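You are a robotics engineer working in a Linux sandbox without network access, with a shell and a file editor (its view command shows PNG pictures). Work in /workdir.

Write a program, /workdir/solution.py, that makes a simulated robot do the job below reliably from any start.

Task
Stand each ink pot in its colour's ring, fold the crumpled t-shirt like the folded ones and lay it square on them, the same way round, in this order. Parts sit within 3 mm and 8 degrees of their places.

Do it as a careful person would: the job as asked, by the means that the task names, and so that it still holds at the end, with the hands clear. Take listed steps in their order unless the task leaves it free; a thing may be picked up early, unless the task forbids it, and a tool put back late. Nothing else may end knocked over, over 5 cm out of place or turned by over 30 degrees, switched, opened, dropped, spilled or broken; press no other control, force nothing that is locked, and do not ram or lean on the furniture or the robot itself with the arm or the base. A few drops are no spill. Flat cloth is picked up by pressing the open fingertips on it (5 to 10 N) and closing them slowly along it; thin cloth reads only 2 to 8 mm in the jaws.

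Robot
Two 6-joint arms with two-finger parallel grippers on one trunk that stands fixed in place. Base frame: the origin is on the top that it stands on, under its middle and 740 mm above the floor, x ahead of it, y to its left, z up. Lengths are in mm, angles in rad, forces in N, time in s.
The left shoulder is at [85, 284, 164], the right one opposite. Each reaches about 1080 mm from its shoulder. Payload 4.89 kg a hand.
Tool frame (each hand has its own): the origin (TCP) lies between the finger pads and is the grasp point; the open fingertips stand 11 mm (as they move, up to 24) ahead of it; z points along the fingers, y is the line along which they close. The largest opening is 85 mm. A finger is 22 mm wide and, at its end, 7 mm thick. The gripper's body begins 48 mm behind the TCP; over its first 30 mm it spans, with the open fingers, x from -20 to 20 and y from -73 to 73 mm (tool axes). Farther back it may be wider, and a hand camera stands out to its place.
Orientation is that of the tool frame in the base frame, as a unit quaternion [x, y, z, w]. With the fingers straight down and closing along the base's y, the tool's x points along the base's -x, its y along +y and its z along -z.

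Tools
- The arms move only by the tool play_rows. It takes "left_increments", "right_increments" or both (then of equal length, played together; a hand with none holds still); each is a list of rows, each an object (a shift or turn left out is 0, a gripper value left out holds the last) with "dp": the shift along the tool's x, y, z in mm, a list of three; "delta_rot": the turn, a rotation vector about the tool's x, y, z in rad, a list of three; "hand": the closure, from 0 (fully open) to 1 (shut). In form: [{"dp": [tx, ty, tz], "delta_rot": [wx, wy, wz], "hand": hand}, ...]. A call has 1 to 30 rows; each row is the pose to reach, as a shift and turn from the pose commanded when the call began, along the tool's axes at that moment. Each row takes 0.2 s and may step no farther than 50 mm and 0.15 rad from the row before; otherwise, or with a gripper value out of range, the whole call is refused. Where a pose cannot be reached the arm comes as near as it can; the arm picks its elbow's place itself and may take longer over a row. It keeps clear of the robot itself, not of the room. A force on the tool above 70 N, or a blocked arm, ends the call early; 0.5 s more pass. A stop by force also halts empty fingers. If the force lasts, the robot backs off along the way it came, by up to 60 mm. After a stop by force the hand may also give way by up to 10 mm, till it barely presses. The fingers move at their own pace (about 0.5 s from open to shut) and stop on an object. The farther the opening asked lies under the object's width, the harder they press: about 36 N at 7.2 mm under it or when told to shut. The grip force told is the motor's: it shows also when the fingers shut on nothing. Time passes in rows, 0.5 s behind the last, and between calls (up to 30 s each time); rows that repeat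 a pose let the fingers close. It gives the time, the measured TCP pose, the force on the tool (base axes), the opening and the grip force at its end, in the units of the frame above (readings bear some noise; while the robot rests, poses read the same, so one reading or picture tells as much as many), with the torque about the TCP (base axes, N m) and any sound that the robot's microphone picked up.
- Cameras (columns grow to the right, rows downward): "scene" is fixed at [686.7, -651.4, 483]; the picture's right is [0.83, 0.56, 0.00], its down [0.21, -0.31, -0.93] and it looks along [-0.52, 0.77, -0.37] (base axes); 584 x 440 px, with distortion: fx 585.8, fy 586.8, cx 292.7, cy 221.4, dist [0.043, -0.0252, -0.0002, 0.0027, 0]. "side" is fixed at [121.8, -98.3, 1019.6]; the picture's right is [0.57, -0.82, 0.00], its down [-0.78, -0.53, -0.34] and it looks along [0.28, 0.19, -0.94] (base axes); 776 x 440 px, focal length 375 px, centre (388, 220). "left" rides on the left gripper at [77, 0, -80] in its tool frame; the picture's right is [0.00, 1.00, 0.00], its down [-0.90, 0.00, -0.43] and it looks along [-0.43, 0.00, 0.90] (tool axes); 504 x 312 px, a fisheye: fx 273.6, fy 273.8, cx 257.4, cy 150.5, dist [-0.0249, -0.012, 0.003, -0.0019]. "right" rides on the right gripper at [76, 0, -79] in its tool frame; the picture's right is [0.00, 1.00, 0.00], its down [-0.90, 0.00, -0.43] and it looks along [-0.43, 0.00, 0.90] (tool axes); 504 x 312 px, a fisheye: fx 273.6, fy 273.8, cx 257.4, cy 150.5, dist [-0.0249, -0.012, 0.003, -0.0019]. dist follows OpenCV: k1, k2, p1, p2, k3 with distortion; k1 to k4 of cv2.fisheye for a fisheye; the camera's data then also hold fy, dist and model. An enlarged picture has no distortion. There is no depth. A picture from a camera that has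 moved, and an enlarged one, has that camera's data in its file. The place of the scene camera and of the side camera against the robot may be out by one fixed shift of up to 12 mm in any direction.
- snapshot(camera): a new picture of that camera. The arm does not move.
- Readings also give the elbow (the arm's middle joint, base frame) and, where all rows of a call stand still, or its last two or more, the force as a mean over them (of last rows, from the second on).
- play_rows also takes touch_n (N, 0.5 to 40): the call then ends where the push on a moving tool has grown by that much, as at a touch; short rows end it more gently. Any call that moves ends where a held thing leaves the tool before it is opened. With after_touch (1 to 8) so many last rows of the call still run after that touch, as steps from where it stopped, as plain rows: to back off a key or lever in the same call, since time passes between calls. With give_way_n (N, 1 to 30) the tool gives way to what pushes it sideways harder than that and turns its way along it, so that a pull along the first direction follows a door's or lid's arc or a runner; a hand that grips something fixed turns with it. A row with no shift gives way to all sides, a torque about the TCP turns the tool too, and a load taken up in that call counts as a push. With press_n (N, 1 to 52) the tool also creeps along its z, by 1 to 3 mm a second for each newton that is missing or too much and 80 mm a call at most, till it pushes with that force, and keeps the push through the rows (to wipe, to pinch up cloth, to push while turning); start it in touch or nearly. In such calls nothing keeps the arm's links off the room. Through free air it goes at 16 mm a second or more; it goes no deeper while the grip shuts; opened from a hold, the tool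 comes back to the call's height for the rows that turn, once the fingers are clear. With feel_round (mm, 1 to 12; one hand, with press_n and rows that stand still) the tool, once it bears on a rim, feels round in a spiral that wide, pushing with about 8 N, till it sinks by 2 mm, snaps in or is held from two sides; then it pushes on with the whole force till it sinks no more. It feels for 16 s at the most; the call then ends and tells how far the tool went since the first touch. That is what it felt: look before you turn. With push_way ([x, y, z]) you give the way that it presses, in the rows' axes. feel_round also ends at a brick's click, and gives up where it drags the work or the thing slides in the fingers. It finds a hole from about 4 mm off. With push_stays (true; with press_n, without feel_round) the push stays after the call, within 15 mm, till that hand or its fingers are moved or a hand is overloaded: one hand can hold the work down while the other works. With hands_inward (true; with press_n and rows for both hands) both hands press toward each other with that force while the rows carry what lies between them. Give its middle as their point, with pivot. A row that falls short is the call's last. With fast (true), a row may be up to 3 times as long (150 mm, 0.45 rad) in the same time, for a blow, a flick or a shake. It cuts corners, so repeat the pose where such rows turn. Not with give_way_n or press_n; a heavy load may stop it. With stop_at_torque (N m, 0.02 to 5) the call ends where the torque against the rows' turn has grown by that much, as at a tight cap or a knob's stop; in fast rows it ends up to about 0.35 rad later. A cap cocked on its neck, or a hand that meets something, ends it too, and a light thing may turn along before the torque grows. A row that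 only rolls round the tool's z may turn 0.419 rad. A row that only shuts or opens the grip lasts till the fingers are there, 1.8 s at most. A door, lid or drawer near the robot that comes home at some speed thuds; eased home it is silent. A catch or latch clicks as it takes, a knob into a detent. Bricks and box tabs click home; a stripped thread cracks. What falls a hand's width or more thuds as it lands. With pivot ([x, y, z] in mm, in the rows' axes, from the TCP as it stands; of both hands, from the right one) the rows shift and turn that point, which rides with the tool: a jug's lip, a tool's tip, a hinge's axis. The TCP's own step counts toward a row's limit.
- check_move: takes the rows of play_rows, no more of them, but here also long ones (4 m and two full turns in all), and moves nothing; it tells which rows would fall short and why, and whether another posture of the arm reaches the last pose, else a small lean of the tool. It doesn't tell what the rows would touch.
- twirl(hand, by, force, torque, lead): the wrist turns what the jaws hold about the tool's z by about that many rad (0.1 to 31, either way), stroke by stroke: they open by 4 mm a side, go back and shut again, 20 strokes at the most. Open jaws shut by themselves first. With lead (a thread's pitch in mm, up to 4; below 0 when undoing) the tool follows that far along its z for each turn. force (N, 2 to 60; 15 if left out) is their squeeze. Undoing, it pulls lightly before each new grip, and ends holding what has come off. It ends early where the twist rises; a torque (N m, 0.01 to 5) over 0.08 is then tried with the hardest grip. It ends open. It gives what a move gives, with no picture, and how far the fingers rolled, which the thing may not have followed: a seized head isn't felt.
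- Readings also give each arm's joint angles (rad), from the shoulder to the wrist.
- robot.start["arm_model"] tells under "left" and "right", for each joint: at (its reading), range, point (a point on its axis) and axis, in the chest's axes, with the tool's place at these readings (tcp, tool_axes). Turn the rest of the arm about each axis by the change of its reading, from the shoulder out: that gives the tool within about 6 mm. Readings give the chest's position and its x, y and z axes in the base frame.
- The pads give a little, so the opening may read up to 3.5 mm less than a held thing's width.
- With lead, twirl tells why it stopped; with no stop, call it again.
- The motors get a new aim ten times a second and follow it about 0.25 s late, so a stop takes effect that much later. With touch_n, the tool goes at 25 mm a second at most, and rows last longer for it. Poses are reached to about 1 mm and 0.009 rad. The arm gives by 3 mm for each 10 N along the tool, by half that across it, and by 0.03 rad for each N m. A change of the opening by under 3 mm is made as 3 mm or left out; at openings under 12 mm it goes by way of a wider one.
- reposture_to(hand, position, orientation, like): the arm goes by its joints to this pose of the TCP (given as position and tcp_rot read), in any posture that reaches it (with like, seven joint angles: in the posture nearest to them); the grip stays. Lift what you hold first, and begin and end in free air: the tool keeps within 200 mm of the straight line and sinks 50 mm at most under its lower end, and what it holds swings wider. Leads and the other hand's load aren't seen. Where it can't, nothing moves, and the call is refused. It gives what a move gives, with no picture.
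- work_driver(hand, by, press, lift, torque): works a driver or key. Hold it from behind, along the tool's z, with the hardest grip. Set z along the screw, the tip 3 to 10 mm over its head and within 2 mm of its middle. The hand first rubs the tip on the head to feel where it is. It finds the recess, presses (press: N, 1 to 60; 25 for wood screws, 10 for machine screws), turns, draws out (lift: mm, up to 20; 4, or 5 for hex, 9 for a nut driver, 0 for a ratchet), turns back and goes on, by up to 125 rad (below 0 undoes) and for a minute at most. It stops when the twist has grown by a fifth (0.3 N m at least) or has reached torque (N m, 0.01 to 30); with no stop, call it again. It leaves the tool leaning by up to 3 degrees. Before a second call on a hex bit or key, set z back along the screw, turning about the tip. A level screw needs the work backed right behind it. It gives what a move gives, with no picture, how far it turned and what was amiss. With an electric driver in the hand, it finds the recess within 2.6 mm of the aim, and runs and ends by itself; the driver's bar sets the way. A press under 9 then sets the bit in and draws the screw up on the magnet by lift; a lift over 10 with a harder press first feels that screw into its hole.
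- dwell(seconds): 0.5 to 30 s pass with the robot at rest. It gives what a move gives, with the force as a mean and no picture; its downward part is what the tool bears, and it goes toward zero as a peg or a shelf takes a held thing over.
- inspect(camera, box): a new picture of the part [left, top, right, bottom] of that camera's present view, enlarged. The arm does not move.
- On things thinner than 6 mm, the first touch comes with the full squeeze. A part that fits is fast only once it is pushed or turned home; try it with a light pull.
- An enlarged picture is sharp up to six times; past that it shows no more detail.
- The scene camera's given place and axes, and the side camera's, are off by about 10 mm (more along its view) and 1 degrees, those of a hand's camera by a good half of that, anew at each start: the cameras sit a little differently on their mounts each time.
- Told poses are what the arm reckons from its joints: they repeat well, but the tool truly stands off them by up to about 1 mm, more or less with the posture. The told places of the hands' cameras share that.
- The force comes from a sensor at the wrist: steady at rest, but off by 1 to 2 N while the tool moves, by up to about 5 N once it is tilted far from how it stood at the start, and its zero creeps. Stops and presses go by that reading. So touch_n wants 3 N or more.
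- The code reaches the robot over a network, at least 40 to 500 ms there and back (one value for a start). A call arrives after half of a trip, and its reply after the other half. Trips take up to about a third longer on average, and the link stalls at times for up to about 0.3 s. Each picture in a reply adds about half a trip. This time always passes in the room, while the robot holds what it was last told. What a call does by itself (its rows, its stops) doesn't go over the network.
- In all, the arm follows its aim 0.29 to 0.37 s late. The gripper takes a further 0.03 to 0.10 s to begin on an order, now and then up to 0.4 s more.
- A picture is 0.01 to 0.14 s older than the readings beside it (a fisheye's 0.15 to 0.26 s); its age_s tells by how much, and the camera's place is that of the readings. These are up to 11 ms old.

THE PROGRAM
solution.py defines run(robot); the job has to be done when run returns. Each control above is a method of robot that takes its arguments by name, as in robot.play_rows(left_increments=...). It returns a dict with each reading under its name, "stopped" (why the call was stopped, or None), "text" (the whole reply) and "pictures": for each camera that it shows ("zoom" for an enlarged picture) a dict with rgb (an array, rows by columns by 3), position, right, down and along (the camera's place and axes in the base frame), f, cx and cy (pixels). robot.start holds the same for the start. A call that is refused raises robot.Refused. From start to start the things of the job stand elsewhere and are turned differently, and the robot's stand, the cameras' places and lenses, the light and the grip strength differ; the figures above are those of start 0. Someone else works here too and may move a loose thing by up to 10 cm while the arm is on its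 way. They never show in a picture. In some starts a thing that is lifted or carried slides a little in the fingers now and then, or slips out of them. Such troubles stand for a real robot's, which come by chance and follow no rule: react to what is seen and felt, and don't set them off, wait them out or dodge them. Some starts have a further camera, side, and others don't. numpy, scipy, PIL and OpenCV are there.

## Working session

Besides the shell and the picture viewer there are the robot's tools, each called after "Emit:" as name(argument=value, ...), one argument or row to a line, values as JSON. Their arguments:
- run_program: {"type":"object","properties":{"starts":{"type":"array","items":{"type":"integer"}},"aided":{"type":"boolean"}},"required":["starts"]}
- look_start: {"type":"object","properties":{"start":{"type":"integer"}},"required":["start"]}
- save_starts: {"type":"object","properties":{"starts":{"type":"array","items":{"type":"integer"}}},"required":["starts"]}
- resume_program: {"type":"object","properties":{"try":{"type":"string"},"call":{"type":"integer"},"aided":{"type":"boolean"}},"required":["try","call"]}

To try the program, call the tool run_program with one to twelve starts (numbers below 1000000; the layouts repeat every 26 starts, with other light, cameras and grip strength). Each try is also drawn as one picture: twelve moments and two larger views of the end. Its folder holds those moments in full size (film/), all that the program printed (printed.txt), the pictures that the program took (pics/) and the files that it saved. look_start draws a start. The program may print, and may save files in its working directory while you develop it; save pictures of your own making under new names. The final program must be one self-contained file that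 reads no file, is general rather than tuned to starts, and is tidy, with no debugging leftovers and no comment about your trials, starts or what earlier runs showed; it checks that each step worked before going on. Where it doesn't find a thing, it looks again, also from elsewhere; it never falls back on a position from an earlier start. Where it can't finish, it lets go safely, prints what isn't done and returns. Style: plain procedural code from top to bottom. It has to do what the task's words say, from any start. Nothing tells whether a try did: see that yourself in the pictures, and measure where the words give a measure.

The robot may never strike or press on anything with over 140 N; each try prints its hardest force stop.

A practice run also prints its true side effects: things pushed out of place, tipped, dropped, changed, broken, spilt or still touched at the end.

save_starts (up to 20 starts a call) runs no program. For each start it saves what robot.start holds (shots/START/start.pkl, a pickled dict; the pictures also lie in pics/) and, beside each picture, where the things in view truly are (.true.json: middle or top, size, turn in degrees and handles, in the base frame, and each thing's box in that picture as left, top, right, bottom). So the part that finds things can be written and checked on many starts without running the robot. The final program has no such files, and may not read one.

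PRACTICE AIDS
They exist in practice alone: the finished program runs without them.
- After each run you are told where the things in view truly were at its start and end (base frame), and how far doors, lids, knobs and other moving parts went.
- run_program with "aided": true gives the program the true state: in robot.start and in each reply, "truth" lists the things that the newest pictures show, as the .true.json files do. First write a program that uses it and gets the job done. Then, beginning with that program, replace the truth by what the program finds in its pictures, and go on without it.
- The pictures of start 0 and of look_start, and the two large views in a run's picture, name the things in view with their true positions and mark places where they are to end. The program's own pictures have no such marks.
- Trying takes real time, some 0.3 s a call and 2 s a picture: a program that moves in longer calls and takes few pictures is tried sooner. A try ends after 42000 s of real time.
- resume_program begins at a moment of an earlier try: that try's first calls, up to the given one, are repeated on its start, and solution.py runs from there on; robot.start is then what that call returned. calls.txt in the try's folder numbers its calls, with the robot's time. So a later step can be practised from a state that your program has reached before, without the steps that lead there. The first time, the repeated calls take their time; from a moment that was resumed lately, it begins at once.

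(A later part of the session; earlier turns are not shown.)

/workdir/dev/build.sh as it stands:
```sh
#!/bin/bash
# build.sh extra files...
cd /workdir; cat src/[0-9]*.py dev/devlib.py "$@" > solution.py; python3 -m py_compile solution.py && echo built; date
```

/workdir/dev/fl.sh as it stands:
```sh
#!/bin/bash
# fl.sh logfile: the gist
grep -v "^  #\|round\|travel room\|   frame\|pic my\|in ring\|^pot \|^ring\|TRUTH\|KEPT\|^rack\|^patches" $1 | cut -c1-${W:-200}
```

```bash
cd /workdir && export OMP_NUM_THREADS=1 && nproc && (timeout 500 python3 dev/fake.py 0 > /tmp/fake0.out 2>&1; tail -5 /tmp/fake0.out; W=200 dev/fl.sh /tmp/fake_start0/log.txt | tail -60)
```

```text
1
Done: the ink pots stand in their rings, and the t-shirt lies folded on the pile.
0 pile [362. 615.] time 247.7 stage 6 cpu 103
edges [[0.0, 564.0], [90.0, 820.0]] walls [[180.0, 235.0], [90.0, 820.0]]
edges [[0.0, 568.0], [90.0, 820.0]] walls [[180.0, 235.0], [90.0, 820.0]]
mount right [0.0, 0.0, -0.0] [0.1, 0.0, 0.0] rms x10 0.1 [5, 5, 4]
mount left [0.0, 0.0, -0.0] [0.0, 0.0, -0.0] rms x10 0.1 [5, 4, 4]
colours x10 [[0.0, 0.0], [-10.0, 0.5], [-5.9, -8.1], [5.5, -8.3], [10.0, -0.8]] pots {0: [357.0, -81.9], 1: [393.0, 12.2], 2: [318.0, -2.0], 3: [256.8, -73.9], 4: [502.1, -11.9]}
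TRY 4 0 [502.1, -11.9]
TRY 3 0 [256.8, -73.9]
TRY 0 0 [357.0, -81.9]
TRY 1 0 [393.0, 12.2]
TRY 2 0 [318.0, -2.0]
look left 0.0 [395.8, 100.0]
pile [362.4, 615.0, 1.0] [220.7, 183.7] scoops [0.4, 8.2] votes x10 -25.7
home [362.4, 615.0, 181.0] [220.7, 183.7] berth [362.4, 615.0, 181.0]
   piles (t) []
look left 0.0 [415.7, 100.0]
sleeves [[296.4, 318.2, -59.7], [378.2, 110.5, 83.7]] [775.1, 618.6]
BEST [561.1, [340.0, 155.0, 80.0]] of 478
BEST [212.3, [370.0, 125.0, 0.0]] of 1506
plan 27.1 {'left': [[300, 320, 26, -9, -5], [490, 328, 36, 0, 0]], 'right': [[378, 111, 24, 0, 0], [490, -78, 36, 0, 0]]}
   askew {'left': 0.0, 'right': 0.0} room 31.5
   moved? 0.0 of 8271.0
look left 2.9 [920.5, 100.0]
plan 97.1 {'left': [[244, 248, 27, 0, 30], [175, -14, 40, -10, 2]], 'right': [[245, -15, 26, 0, 10], [441, -61, 38, 0, 0]]}
   askew {'left': 0.0, 'right': 0.0} room 33.6
   moved? 0.0 of 4295.2
look left 2.2 [1352.4, 99.2]
frame [376.6, 365.5, 80.1] hem -428.8 tips [[0.2, 52.2], [-0.2, -52.0]] edges [[-144.2, 145.0], [-194.3, 194.1], [-156.6, 155.9], [-153.9, 153.6], [-150.7, 151.1]]
   flat? hem -428.8 edges [[-151.2, -152.4, -153.2, -153.9, -154.7, -155.4, -156.7], [151.1, 152.1, 153.1, 153.9, 154.3, 155.1, 155.8]] printed 0.0
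holds [[-408.8, 150.7], [-110.0, 196.0]]
plan 62.5 {'right': [[171, -18, 26, 2, 10], [280, -37, 44, 2, 10]], 'left': [[175, 272, 25, 7, 40], [355, 254, 43, -13, 12]]}
   askew {'right': 0.0, 'left': 0.0} room 35.5
   moved? 0.0 of 2657.2
look left 2.2 [1065.2, 99.3]
frame [377.8, 365.5, 78.6] hem -428.7 tips [[-1.4, 52.9], [1.4, -53.5]] edges [[-152.5, 90.7], [-196.6, 89.0], [-160.3, 87.1], [-160.0, 84.8], [-159.3, 83.1]]
holds [[-406.6, 159.8], [-110.0, 199.0]]
plan 0.0 {'right': [[441, -62, 24, 0, 0], [315, -37, 42, 0, 0]], 'left': [[538, 221, 24, 0, 0], [362, 256, 42, 0, 0]]}
   askew {'right': 0.0, 'left': 0.0} room 58.1
   moved? 0.0 of 6682.5
look left 2.2 [777.2, 100.0]
frame [377.0, 365.2, 80.0] hem -428.6 tips [[-0.4, 55.0], [0.3, -51.5]] edges [[-89.3, 92.7], [-89.5, 92.8], [-90.7, 91.3], [-91.5, 91.3], [-91.9, 90.8]]
look left 0.0 [395.8, 100.0]
pile [362.6, 615.0, 1.0] [220.6, 183.6] scoops [0.2, 8.3] votes x10 -26.0
strip here [62.1, 160.3]
frame [376.6, 365.3, 80.1] hem -428.5 tips [[0.1, 53.0], [-0.1, -53.0]] edges [[-91.7, 90.7], [-90.8, 91.0], [-91.6, 90.5], [-91.6, 91.1], [-91.4, 91.4]]
juts 0.1 [75.4, -75.6]
plan 33.9 {'left': [[227, -26, 24, 10, -2], [302, 355, 53, -7, 16]], 'right': [[384, -54, 24, -10, 2], [456, 335, 54, -19, 3]]}
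   askew {'left': 0.0, 'right': 0.0} room 29.4
   moved? 0.0 of 9843.8
look left 1.3 [373.5, 100.0]
packet [-215.6, -90.0] [-1.2, 89.3]
plan 148.8 {'left': [[276, 182, 29, -10, 2], [485, 689, 98, 0, 0]], 'right': [[426, 155, 29, -30, 5], [481, 529, 98, 14, 39]]}
   askew {'left': 0.0, 'right': 0.0} room 28.2
   moved? 0.0 of 8286.8
look left 2.1 [380.3, 100.0]
end [-107.4, -90.2] [108.5, 90.2] [110.3, 91.8]
```

```bash
cd /workdir && cp -r src src_bak_1935b && dev/build.sh
```

```text
built
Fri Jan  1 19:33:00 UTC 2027
```

Emit:
run_program(
  starts=[340,349,359,350,352,339,360,338],
  aided=true,
)

```text
start 340: the program ran to its end; ended at 617 s after 230 calls; force stops 0; side effects: none; picture: runs/050_start340/film.png
truly, at the start (base frame, mm): red ink pot middle [513.0, 487.0, 25.0], turned -143.0 degrees; orange ink pot middle [636.0, 421.0, 25.0], turned -142.0 degrees; green ink pot middle [739.0, 296.0, 25.0], turned -90.0 degrees; teal ink pot middle [631.0, 298.0, 25.0], turned 145.0 degrees; black ink pot middle [663.0, 354.0, 25.0], turned -59.0 degrees; crumpled cream t-shirt middle [760.0, 542.0, 21.0], its own corners (two of the hem, then the upper outer ends) [[762.0, 501.0, 2.0], [786.0, 494.0, 2.0], [850.0, 576.0, 1.0], [701.0, 419.0, 2.0]], the middle of its top edge [712.0, 530.0, 1.0], 28% lying open; ink pot rack middle [532.0, 211.0, 10.0], turned 45.0 degrees
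truly, at the end (base frame, mm): red ink pot middle [609.0, 140.0, 30.0], turned -160.0 degrees; orange ink pot middle [570.0, 179.0, 30.0], turned 174.0 degrees; green ink pot middle [532.0, 217.0, 30.0], turned -98.0 degrees; teal ink pot middle [494.0, 255.0, 30.0], turned 80.0 degrees; black ink pot middle [456.0, 294.0, 30.0], turned -64.0 degrees; crumpled cream t-shirt middle [1077.0, 764.0, 59.0], its own corners (two of the hem, then the upper outer ends) [[991.0, 797.0, 47.0], [1082.0, 850.0, 55.0], [1099.0, 827.0, 54.0], [1041.0, 759.0, 47.0]], the middle of its top edge [988.0, 842.0, 43.0], 28% lying open; folded cream t-shirt middle [1047.0, 775.0, 10.0], turned 48.0 degrees
Done: the ink pots stand in their rings, and the t-shirt lies folded on the pile.

start 349: the program ran to its end; ended at 535 s after 195 calls; force stops 0; side effects: none; picture: runs/050_start349/film.png
truly, at the start (base frame, mm): red ink pot middle [658.0, 338.0, 25.0], turned -33.0 degrees; orange ink pot middle [374.0, 478.0, 25.0], turned -104.0 degrees; green ink pot middle [606.0, 285.0, 25.0], turned 46.0 degrees; teal ink pot middle [747.0, 254.0, 25.0], turned 88.0 degrees; black ink pot middle [546.0, 357.0, 25.0], turned -8.0 degrees; crumpled cream t-shirt middle [741.0, 590.0, 21.0], its own corners (two of the hem, then the upper outer ends) [[764.0, 555.0, 3.0], [787.0, 560.0, 2.0], [804.0, 663.0, 1.0], [749.0, 454.0, 2.0]], the middle of its top edge [706.0, 557.0, 1.0], 29% lying open; ink pot rack middle [532.0, 211.0, 10.0], turned 45.0 degrees
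truly, at the end (base frame, mm): red ink pot middle [608.0, 134.0, 30.0], turned -38.0 degrees; orange ink pot middle [569.0, 173.0, 30.0], turned -119.0 degrees; green ink pot middle [532.0, 210.0, 30.0], turned 40.0 degrees; teal ink pot middle [494.0, 249.0, 30.0], turned 83.0 degrees; black ink pot middle [456.0, 287.0, 30.0], turned -12.0 degrees; crumpled cream t-shirt middle [1079.0, 763.0, 56.0], its own corners (two of the hem, then the upper outer ends) [[985.0, 789.0, 60.0], [1071.0, 910.0, 46.0], [1102.0, 808.0, 49.0], [1047.0, 721.0, 54.0]], the middle of its top edge [986.0, 825.0, 45.0], 28% lying open; folded cream t-shirt middle [1069.0, 775.0, 31.0], turned 46.0 degrees; folded cream t-shirt middle [1046.0, 774.0, 10.0], turned 48.0 degrees
Done: the ink pots stand in their rings, and the t-shirt lies folded on the pile.

start 359: the program ran to its end; ended at 498 s after 196 calls; force stops 0; side effects: none; picture: runs/050_start359/film.png
truly, at the start (base frame, mm): red ink pot middle [568.0, 284.0, 25.0], turned 45.0 degrees; orange ink pot middle [586.0, 383.0, 25.0], turned 100.0 degrees; green ink pot middle [639.0, 235.0, 25.0], turned 178.0 degrees; teal ink pot middle [634.0, 339.0, 25.0], turned 75.0 degrees; black ink pot middle [427.0, 444.0, 25.0], turned -154.0 degrees; crumpled cream t-shirt middle [759.0, 536.0, 21.0], its own corners (two of the hem, then the upper outer ends) [[783.0, 501.0, 2.0], [806.0, 508.0, 2.0], [819.0, 611.0, 1.0], [773.0, 399.0, 2.0]], the middle of its top edge [725.0, 501.0, 1.0], 28% lying open; ink pot rack middle [532.0, 211.0, 10.0], turned 45.0 degrees
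truly, at the end (base frame, mm): red ink pot middle [610.0, 135.0, 30.0], turned -11.0 degrees; orange ink pot middle [571.0, 174.0, 30.0], turned 94.0 degrees; green ink pot middle [532.0, 213.0, 30.0], turned 173.0 degrees; teal ink pot middle [496.0, 250.0, 30.0], turned 72.0 degrees; black ink pot middle [457.0, 289.0, 30.0], turned -169.0 degrees; crumpled cream t-shirt middle [1079.0, 769.0, 56.0], its own corners (two of the hem, then the upper outer ends) [[936.0, 784.0, 49.0], [1022.0, 893.0, 53.0], [1120.0, 799.0, 61.0], [1061.0, 728.0, 52.0]], the middle of its top edge [1005.0, 835.0, 56.0], 28% lying open; folded cream t-shirt middle [1066.0, 778.0, 31.0], turned 48.0 degrees; folded cream t-shirt middle [1045.0, 778.0, 10.0], turned 49.0 degrees
Done: the ink pots stand in their rings, and the t-shirt lies folded on the pile.

start 350: the program ran to its end; ended at 1085 s after 497 calls; force stops 0; side effects: none; picture: runs/050_start350/film.png
truly, at the start (base frame, mm): red ink pot middle [417.0, 394.0, 25.0], turned 148.0 degrees; orange ink pot middle [626.0, 574.0, 25.0], turned 37.0 degrees; green ink pot middle [646.0, 372.0, 25.0], turned -124.0 degrees; teal ink pot middle [667.0, 283.0, 25.0], turned -82.0 degrees; black ink pot middle [796.0, 324.0, 25.0], turned 96.0 degrees; crumpled cream t-shirt middle [820.0, 580.0, 21.0], its own corners (two of the hem, then the upper outer ends) [[836.0, 541.0, 2.0], [860.0, 542.0, 2.0], [896.0, 640.0, 1.0], [802.0, 444.0, 2.0]], the middle of its top edge [779.0, 554.0, 1.0], 28% lying open; ink pot rack middle [567.0, 246.0, 10.0], turned 45.0 degrees
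truly, at the end (base frame, mm): red ink pot middle [417.0, 394.0, 25.0], turned 148.0 degrees; orange ink pot middle [626.0, 574.0, 25.0], turned 37.0 degrees; green ink pot middle [567.0, 247.0, 30.0], turned -128.0 degrees; teal ink pot middle [528.0, 285.0, 30.0], turned -87.0 degrees; black ink pot middle [622.0, 371.0, 25.0], turned -23.0 degrees; crumpled cream t-shirt middle [820.0, 580.0, 21.0], its own corners (two of the hem, then the upper outer ends) [[836.0, 541.0, 2.0], [860.0, 542.0, 2.0], [896.0, 640.0, 1.0], [802.0, 444.0, 2.0]], the middle of its top edge [779.0, 554.0, 1.0], 28% lying open; ink pot rack middle [567.0, 247.0, 10.0], turned 45.0 degrees
Stopped: 2 of the ink pots could not be stood in their rings. Not done: stand the ink pots in their rings; fold the t-shirt and lay it on the pile.

start 352: the program ran to its end; ended at 550 s after 199 calls; force stops 0; side effects: stamped tee on the floor; picture: runs/050_start352/film.png
truly, at the start (base frame, mm): red ink pot middle [830.0, 285.0, 25.0], turned -179.0 degrees; orange ink pot middle [671.0, 278.0, 25.0], turned -146.0 degrees; green ink pot middle [756.0, 230.0, 25.0], turned 29.0 degrees; teal ink pot middle [477.0, 513.0, 25.0], turned -127.0 degrees; black ink pot middle [629.0, 509.0, 25.0], turned 47.0 degrees; crumpled cream t-shirt middle [859.0, 616.0, 21.0], its own corners (two of the hem, then the upper outer ends) [[888.0, 587.0, 2.0], [910.0, 597.0, 2.0], [904.0, 701.0, 1.0], [896.0, 485.0, 2.0]], the middle of its top edge [831.0, 576.0, 1.0], 28% lying open; ink pot rack middle [567.0, 246.0, 10.0], turned 45.0 degrees
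truly, at the end (base frame, mm): red ink pot middle [641.0, 170.0, 30.0], turned 177.0 degrees; orange ink pot middle [603.0, 208.0, 30.0], turned -152.0 degrees; green ink pot middle [567.0, 245.0, 30.0], turned 23.0 degrees; teal ink pot middle [528.0, 284.0, 30.0], turned -153.0 degrees; black ink pot middle [490.0, 322.0, 30.0], turned 32.0 degrees; crumpled cream t-shirt middle [465.0, -44.0, -722.0], its own corners (two of the hem, then the upper outer ends) [[417.0, -201.0, -734.0], [575.0, -30.0, -697.0], [482.0, 80.0, -731.0], [313.0, -79.0, -739.0]], the middle of its top edge [502.0, -51.0, -738.0], 33% lying open; ink pot rack middle [566.0, 246.0, 10.0], turned 45.0 degrees
Stopped: there is no place where both arms can work the t-shirt and bring it to the pile. Not done: fold the t-shirt and lay it on the pile.

start 339: the program ran to its end; ended at 309 s after 149 calls; force stops 0; side effects: none; picture: runs/050_start339/film.png
truly, at the start (base frame, mm): red ink pot middle [381.0, 58.0, 25.0], turned 75.0 degrees; orange ink pot middle [442.0, -134.0, 25.0], turned -171.0 degrees; green ink pot middle [552.0, 36.0, 25.0], turned 86.0 degrees; teal ink pot middle [452.0, 34.0, 25.0], turned 47.0 degrees; black ink pot middle [499.0, -10.0, 25.0], turned 166.0 degrees; crumpled cream t-shirt middle [588.0, 244.0, 21.0], its own corners (two of the hem, then the upper outer ends) [[618.0, 215.0, 3.0], [639.0, 226.0, 2.0], [631.0, 330.0, 1.0], [629.0, 113.0, 2.0]], the middle of its top edge [561.0, 202.0, 1.0], 29% lying open; ink pot rack middle [284.0, -37.0, 10.0], turned 45.0 degrees; folded cream t-shirt middle [832.0, 532.0, 31.0], turned 46.0 degrees; folded cream t-shirt middle [822.0, 536.0, 10.0], turned 44.0 degrees
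truly, at the end (base frame, mm): red ink pot middle [361.0, -112.0, 30.0], turned 122.0 degrees; orange ink pot middle [322.0, -74.0, 30.0], turned -144.0 degrees; green ink pot middle [285.0, -36.0, 30.0], turned 141.0 degrees; teal ink pot middle [246.0, 2.0, 30.0], turned 89.0 degrees; black ink pot middle [208.0, 39.0, 30.0], turned -139.0 degrees; crumpled cream t-shirt middle [588.0, 244.0, 21.0], its own corners (two of the hem, then the upper outer ends) [[618.0, 215.0, 3.0], [639.0, 226.0, 2.0], [631.0, 330.0, 1.0], [629.0, 113.0, 2.0]], the middle of its top edge [561.0, 202.0, 1.0], 29% lying open; ink pot rack middle [284.0, -37.0, 10.0], turned 45.0 degrees; folded cream t-shirt middle [832.0, 532.0, 31.0], turned 46.0 degrees; folded cream t-shirt middle [822.0, 536.0, 10.0], turned 44.0 degrees
Stopped: 1 of the ink pots could not be stood in their rings. Not done: stand the ink pots in their rings; fold the t-shirt and lay it on the pile.

start 360: the program ran to its end; ended at 516 s after 196 calls; force stops 0; side effects: none; picture: runs/050_start360/film.png
truly, at the start (base frame, mm): red ink pot middle [289.0, 50.0, 25.0], turned 164.0 degrees; orange ink pot middle [211.0, 23.0, 25.0], turned 107.0 degrees; green ink pot middle [389.0, 7.0, 25.0], turned 22.0 degrees; teal ink pot middle [271.0, -13.0, 25.0], turned 104.0 degrees; black ink pot middle [110.0, -52.0, 25.0], turned -119.0 degrees; crumpled cream t-shirt middle [276.0, 185.0, 21.0], its own corners (two of the hem, then the upper outer ends) [[315.0, 170.0, 2.0], [331.0, 189.0, 2.0], [282.0, 281.0, 1.0], [365.0, 81.0, 2.0]], the middle of its top edge [268.0, 137.0, 1.0], 28% lying open; ink pot rack middle [277.0, -175.0, 10.0], turned 90.0 degrees
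truly, at the end (base frame, mm): red ink pot middle [385.0, -175.0, 30.0], turned 131.0 degrees; orange ink pot middle [332.0, -175.0, 30.0], turned 86.0 degrees; green ink pot middle [277.0, -174.0, 30.0], turned 31.0 degrees; teal ink pot middle [223.0, -176.0, 30.0], turned 82.0 degrees; black ink pot middle [169.0, -176.0, 30.0], turned -137.0 degrees; crumpled cream t-shirt middle [271.0, 617.0, 57.0], its own corners (two of the hem, then the upper outer ends) [[172.0, 558.0, 48.0], [171.0, 685.0, 54.0], [272.0, 684.0, 59.0], [263.0, 573.0, 50.0]], the middle of its top edge [162.0, 628.0, 47.0], 27% lying open; folded cream t-shirt middle [262.0, 615.0, 31.0], turned 91.0 degrees; folded cream t-shirt middle [252.0, 611.0, 10.0], turned 89.0 degrees
Done: the ink pots stand in their rings, and the t-shirt lies folded on the pile.

start 338: the program ran to its end; ended at 563 s after 198 calls; force stops 0; side effects: none; picture: runs/050_start338/film.png
truly, at the start (base frame, mm): red ink pot middle [502.0, -12.0, 25.0], turned -88.0 degrees; orange ink pot middle [257.0, -74.0, 25.0], turned 173.0 degrees; green ink pot middle [318.0, -2.0, 25.0], turned 147.0 degrees; teal ink pot middle [393.0, 12.0, 25.0], turned -10.0 degrees; black ink pot middle [357.0, -82.0, 25.0], turned 174.0 degrees; crumpled cream t-shirt middle [307.0, 216.0, 21.0], its own corners (two of the hem, then the upper outer ends) [[347.0, 204.0, 2.0], [361.0, 223.0, 2.0], [309.0, 313.0, 1.0], [400.0, 116.0, 2.0]], the middle of its top edge [301.0, 168.0, 1.0], 29% lying open; ink pot rack middle [377.0, -175.0, 10.0], turned 90.0 degrees
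truly, at the end (base frame, mm): red ink pot middle [485.0, -175.0, 30.0], turned -99.0 degrees; orange ink pot middle [431.0, -175.0, 30.0], turned 135.0 degrees; green ink pot middle [377.0, -175.0, 30.0], turned 127.0 degrees; teal ink pot middle [322.0, -175.0, 30.0], turned -20.0 degrees; black ink pot middle [268.0, -174.0, 30.0], turned -152.0 degrees; crumpled cream t-shirt middle [376.0, 612.0, 58.0], its own corners (two of the hem, then the upper outer ends) [[270.0, 561.0, 47.0], [265.0, 661.0, 46.0], [355.0, 658.0, 60.0], [372.0, 565.0, 53.0]], the middle of its top edge [273.0, 606.0, 47.0], 24% lying open; folded cream t-shirt middle [362.0, 615.0, 31.0], turned 91.0 degrees; folded cream t-shirt middle [352.0, 611.0, 10.0], turned 89.0 degrees
Done: the ink pots stand in their rings, and the t-shirt lies folded on the pile.
```

```bash
cd /workdir && W=230 dev/fl.sh runs/050_start339/log.txt | tail -40; echo; W=230 dev/fl.sh runs/050_start350/log.txt | head -120
```

```text
edges [[135.0, 373.4], [-45.0, 432.7]] walls [[180.0, 235.0], [135.0, 373.4]]
edges [[45.0, 1179.5], [135.0, 373.4], [-45.0, 429.9]] walls [[180.0, 235.0], [45.0, 1179.5], [135.0, 373.4]]
edges [[45.5, 1179.1], [135.5, 367.1], [-44.5, 433.0]] walls [[180.0, 235.0], [45.5, 1179.1], [135.5, 367.1]]
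mount right [-4.3, 0.4, -7.1] [-10.7, -2.9, 0.9] rms x10 0.6 [3, 4, 5]
colours x10 [[9.9, -1.5], [-0.1, -10.0], [-5.4, -8.4], [-10.0, 0.5], [0.0, -0.0]] pots {0: [382.2, 56.3], 1: [441.2, -135.4], 2: [552.6, 34.1], 3: [452.2, 32.1], 4: [499.8, -12.0]}
TRY 1 0 [441.2, -135.4]
TRY 0 0 [382.2, 56.3]
TRY 2 0 [552.6, 34.1]
TRY 3 0 [452.2, 32.1]
  TEXT time_s: 146.8 | left_position: [510.8, 584.0, 260.1] | left_tcp_rot: [-0.175, 0.985, 0.001, 0.001] | left_force: [0.6, -0.3, 0.8] | left_torque: [0.02, 0.08, -0.02] | left_width: 85.3 | left_finger_force: 0.1 | lef ... 0.0,
TRY 3 0 [400.4, 37.6]
lying [[412.2, 38.6]] [[74.3, [412.4, 38.8]], [83.9, [412.2, 38.6]], [78.8, [411.3, 39.2]], [62.3, [412.0, 39.0]]]
TRY 3 1 [412.2, 38.6]
  lies [409.2, 38.6, 172.0] score x10 30.0 agree 74.2 widths x10 [-9.0, -9.0, -8.0, -31.0, -26.0, -29.0, -27.0, -28.0, -26.0, -26.0, -27.0, -43.0, -25.0, -27.0, -6.0, -23.0, -18.0, -18.0, -19.0, -18.0, -18.0, -19.0]
lying plan [409.2, 38.6, 172.0] 0.0 right -360.0 45.0 32.0 45
lying [[401.9, 57.3]] [[80.8, [401.9, 57.3]], [57.4, [397.9, 50.3]], [68.5, [394.9, 61.3]], [68.0, [403.9, 54.3]]]
TRY 4 0 [499.8, -12.0]
TRY 3 0 [398.6, 51.9]
lying [] []
GAVE UP 1 of the ink pots could not be stood in their rings

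edges [[135.0, 384.7], [-45.0, 424.3]] walls [[180.0, 235.0], [135.0, 384.7]]
edges [[135.5, 377.4], [-44.5, 425.8]] walls [[180.0, 235.0], [135.5, 377.4]]
edges [[45.5, 1562.8], [135.5, 377.4], [-44.5, 425.3]] walls [[180.0, 235.0], [45.5, 1562.8], [135.5, 377.4]]
mount left [-2.9, -2.1, 3.6] [0.2, 0.2, 0.9] rms x10 1.0 [3, 3, 3]
mount right [-10.3, 0.7, 4.5] [-3.4, -1.0, -0.7] rms x10 0.8 [3, 3, 3]
colours x10 [[-6.0, -8.0], [-10.0, 0.1], [0.0, -0.0], [-0.0, -0.0], [0.0, -0.0]] pots {0: [647.1, 374.3], 1: [668.2, 283.0], 2: [795.9, 324.4], 3: [795.9, 324.4], 4: [795.9, 324.4]}
TRY 0 0 [647.1, 374.3]
   bears [-0.2, -0.5, 0.2] [40.0, -50.0, 10.0] at [58.4, 61.0]
TRY 1 0 [668.2, 283.0]
TRY 2 0 [795.9, 324.4]
   bears [-1.2, 0.7, 0.1] [-50.0, -60.0, 10.0] at [110.4, -79.4]
TRY 3 0 [795.9, 324.4]
lying [[74.1, 609.1]] [[77.0, [74.1, 609.1]]]
TRY 3 1 [74.1, 609.1]
lying [[76.1, 610.1]] [[79.4, [76.1, 610.1]]]
TRY 3 2 [488.6, 320.3]
TRY 4 0 [795.9, 324.4]
TRY 4 0 [431.7, 257.9]
TRY 3 0 [426.6, 259.4]
TRY 4 0 [610.7, 373.1]
TRY 4 0 [637.3, 364.6]
TRY 3 0 [637.3, 365.4]
TRY 3 0 [584.5, 423.5]
TRY 4 0 [557.5, 426.6]
lying [[645.4, 357.4], [74.4, 607.4], [274.6, 805.4]] [[82.8, [645.4, 357.4]], [76.7, [74.4, 607.4]], [63.5, [641.4, 349.4]], [67.8, [645.6, 364.8]], [15.8, [274.6, 805.4]], [57.0, [638.4, 361.4]]]
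TRY 4 1 [645.4, 357.4]
  lies [646.4, 350.4, 156.0] score x10 18.4 agree 58.1 widths x10 [-23.0, -17.0, -26.0, 6.0, -17.0, -20.0, -35.0, -29.0, -38.0, -25.0, -1.0, 17.0, 32.0, 39.0, 41.0, 42.0, 37.0, 30.0, 15.0, -6.0, -34.0, -55.0]
lying [[645.8, 365.2], [75.4, 608.4], [276.9, 808.9]] [[73.3, [647.4, 357.4]], [86.8, [75.4, 608.4]], [69.2, [641.4, 348.4]], [75.1, [645.8, 365.2]], [37.8, [276.9, 808.9]], [62.7, [639.8, 359.9]]]
TRY 4 1 [75.4, 608.4]
lying [[646.4, 357.4], [76.9, 608.9]] [[78.1, [646.4, 357.4]], [91.4, [76.9, 608.9]], [67.9, [641.2, 347.8]], [74.3, [644.5, 366.4]], [67.2, [639.8, 360.1]]]
TRY 3 0 [628.3, 355.2]
TRY 3 0 [575.1, 408.3]
TRY 4 0 [640.7, 354.6]
TRY 3 0 [575.1, 408.4]
TRY 2 0 [654.3, 336.2]
TRY 3 0 [654.3, 336.2]
lying [[77.2, 610.7]] [[71.9, [77.2, 610.7]]]
TRY 3 1 [77.2, 610.7]
lying [[75.7, 608.2], [279.8, 807.8]] [[71.9, [75.7, 608.2]], [15.0, [279.8, 807.8]]]
TRY 3 2 [491.4, 327.7]
TRY 3 0 [427.0, 259.6]
TRY 3 0 [610.7, 373.1]
TRY 3 0 [610.9, 373.1]
TRY 3 0 [611.0, 373.0]
TRY 3 0 [610.5, 373.0]
TRY 3 0 [610.8, 372.9]
TRY 3 0 [610.8, 372.7]
GAVE UP 2 of the ink pots could not be stood in their rings
```

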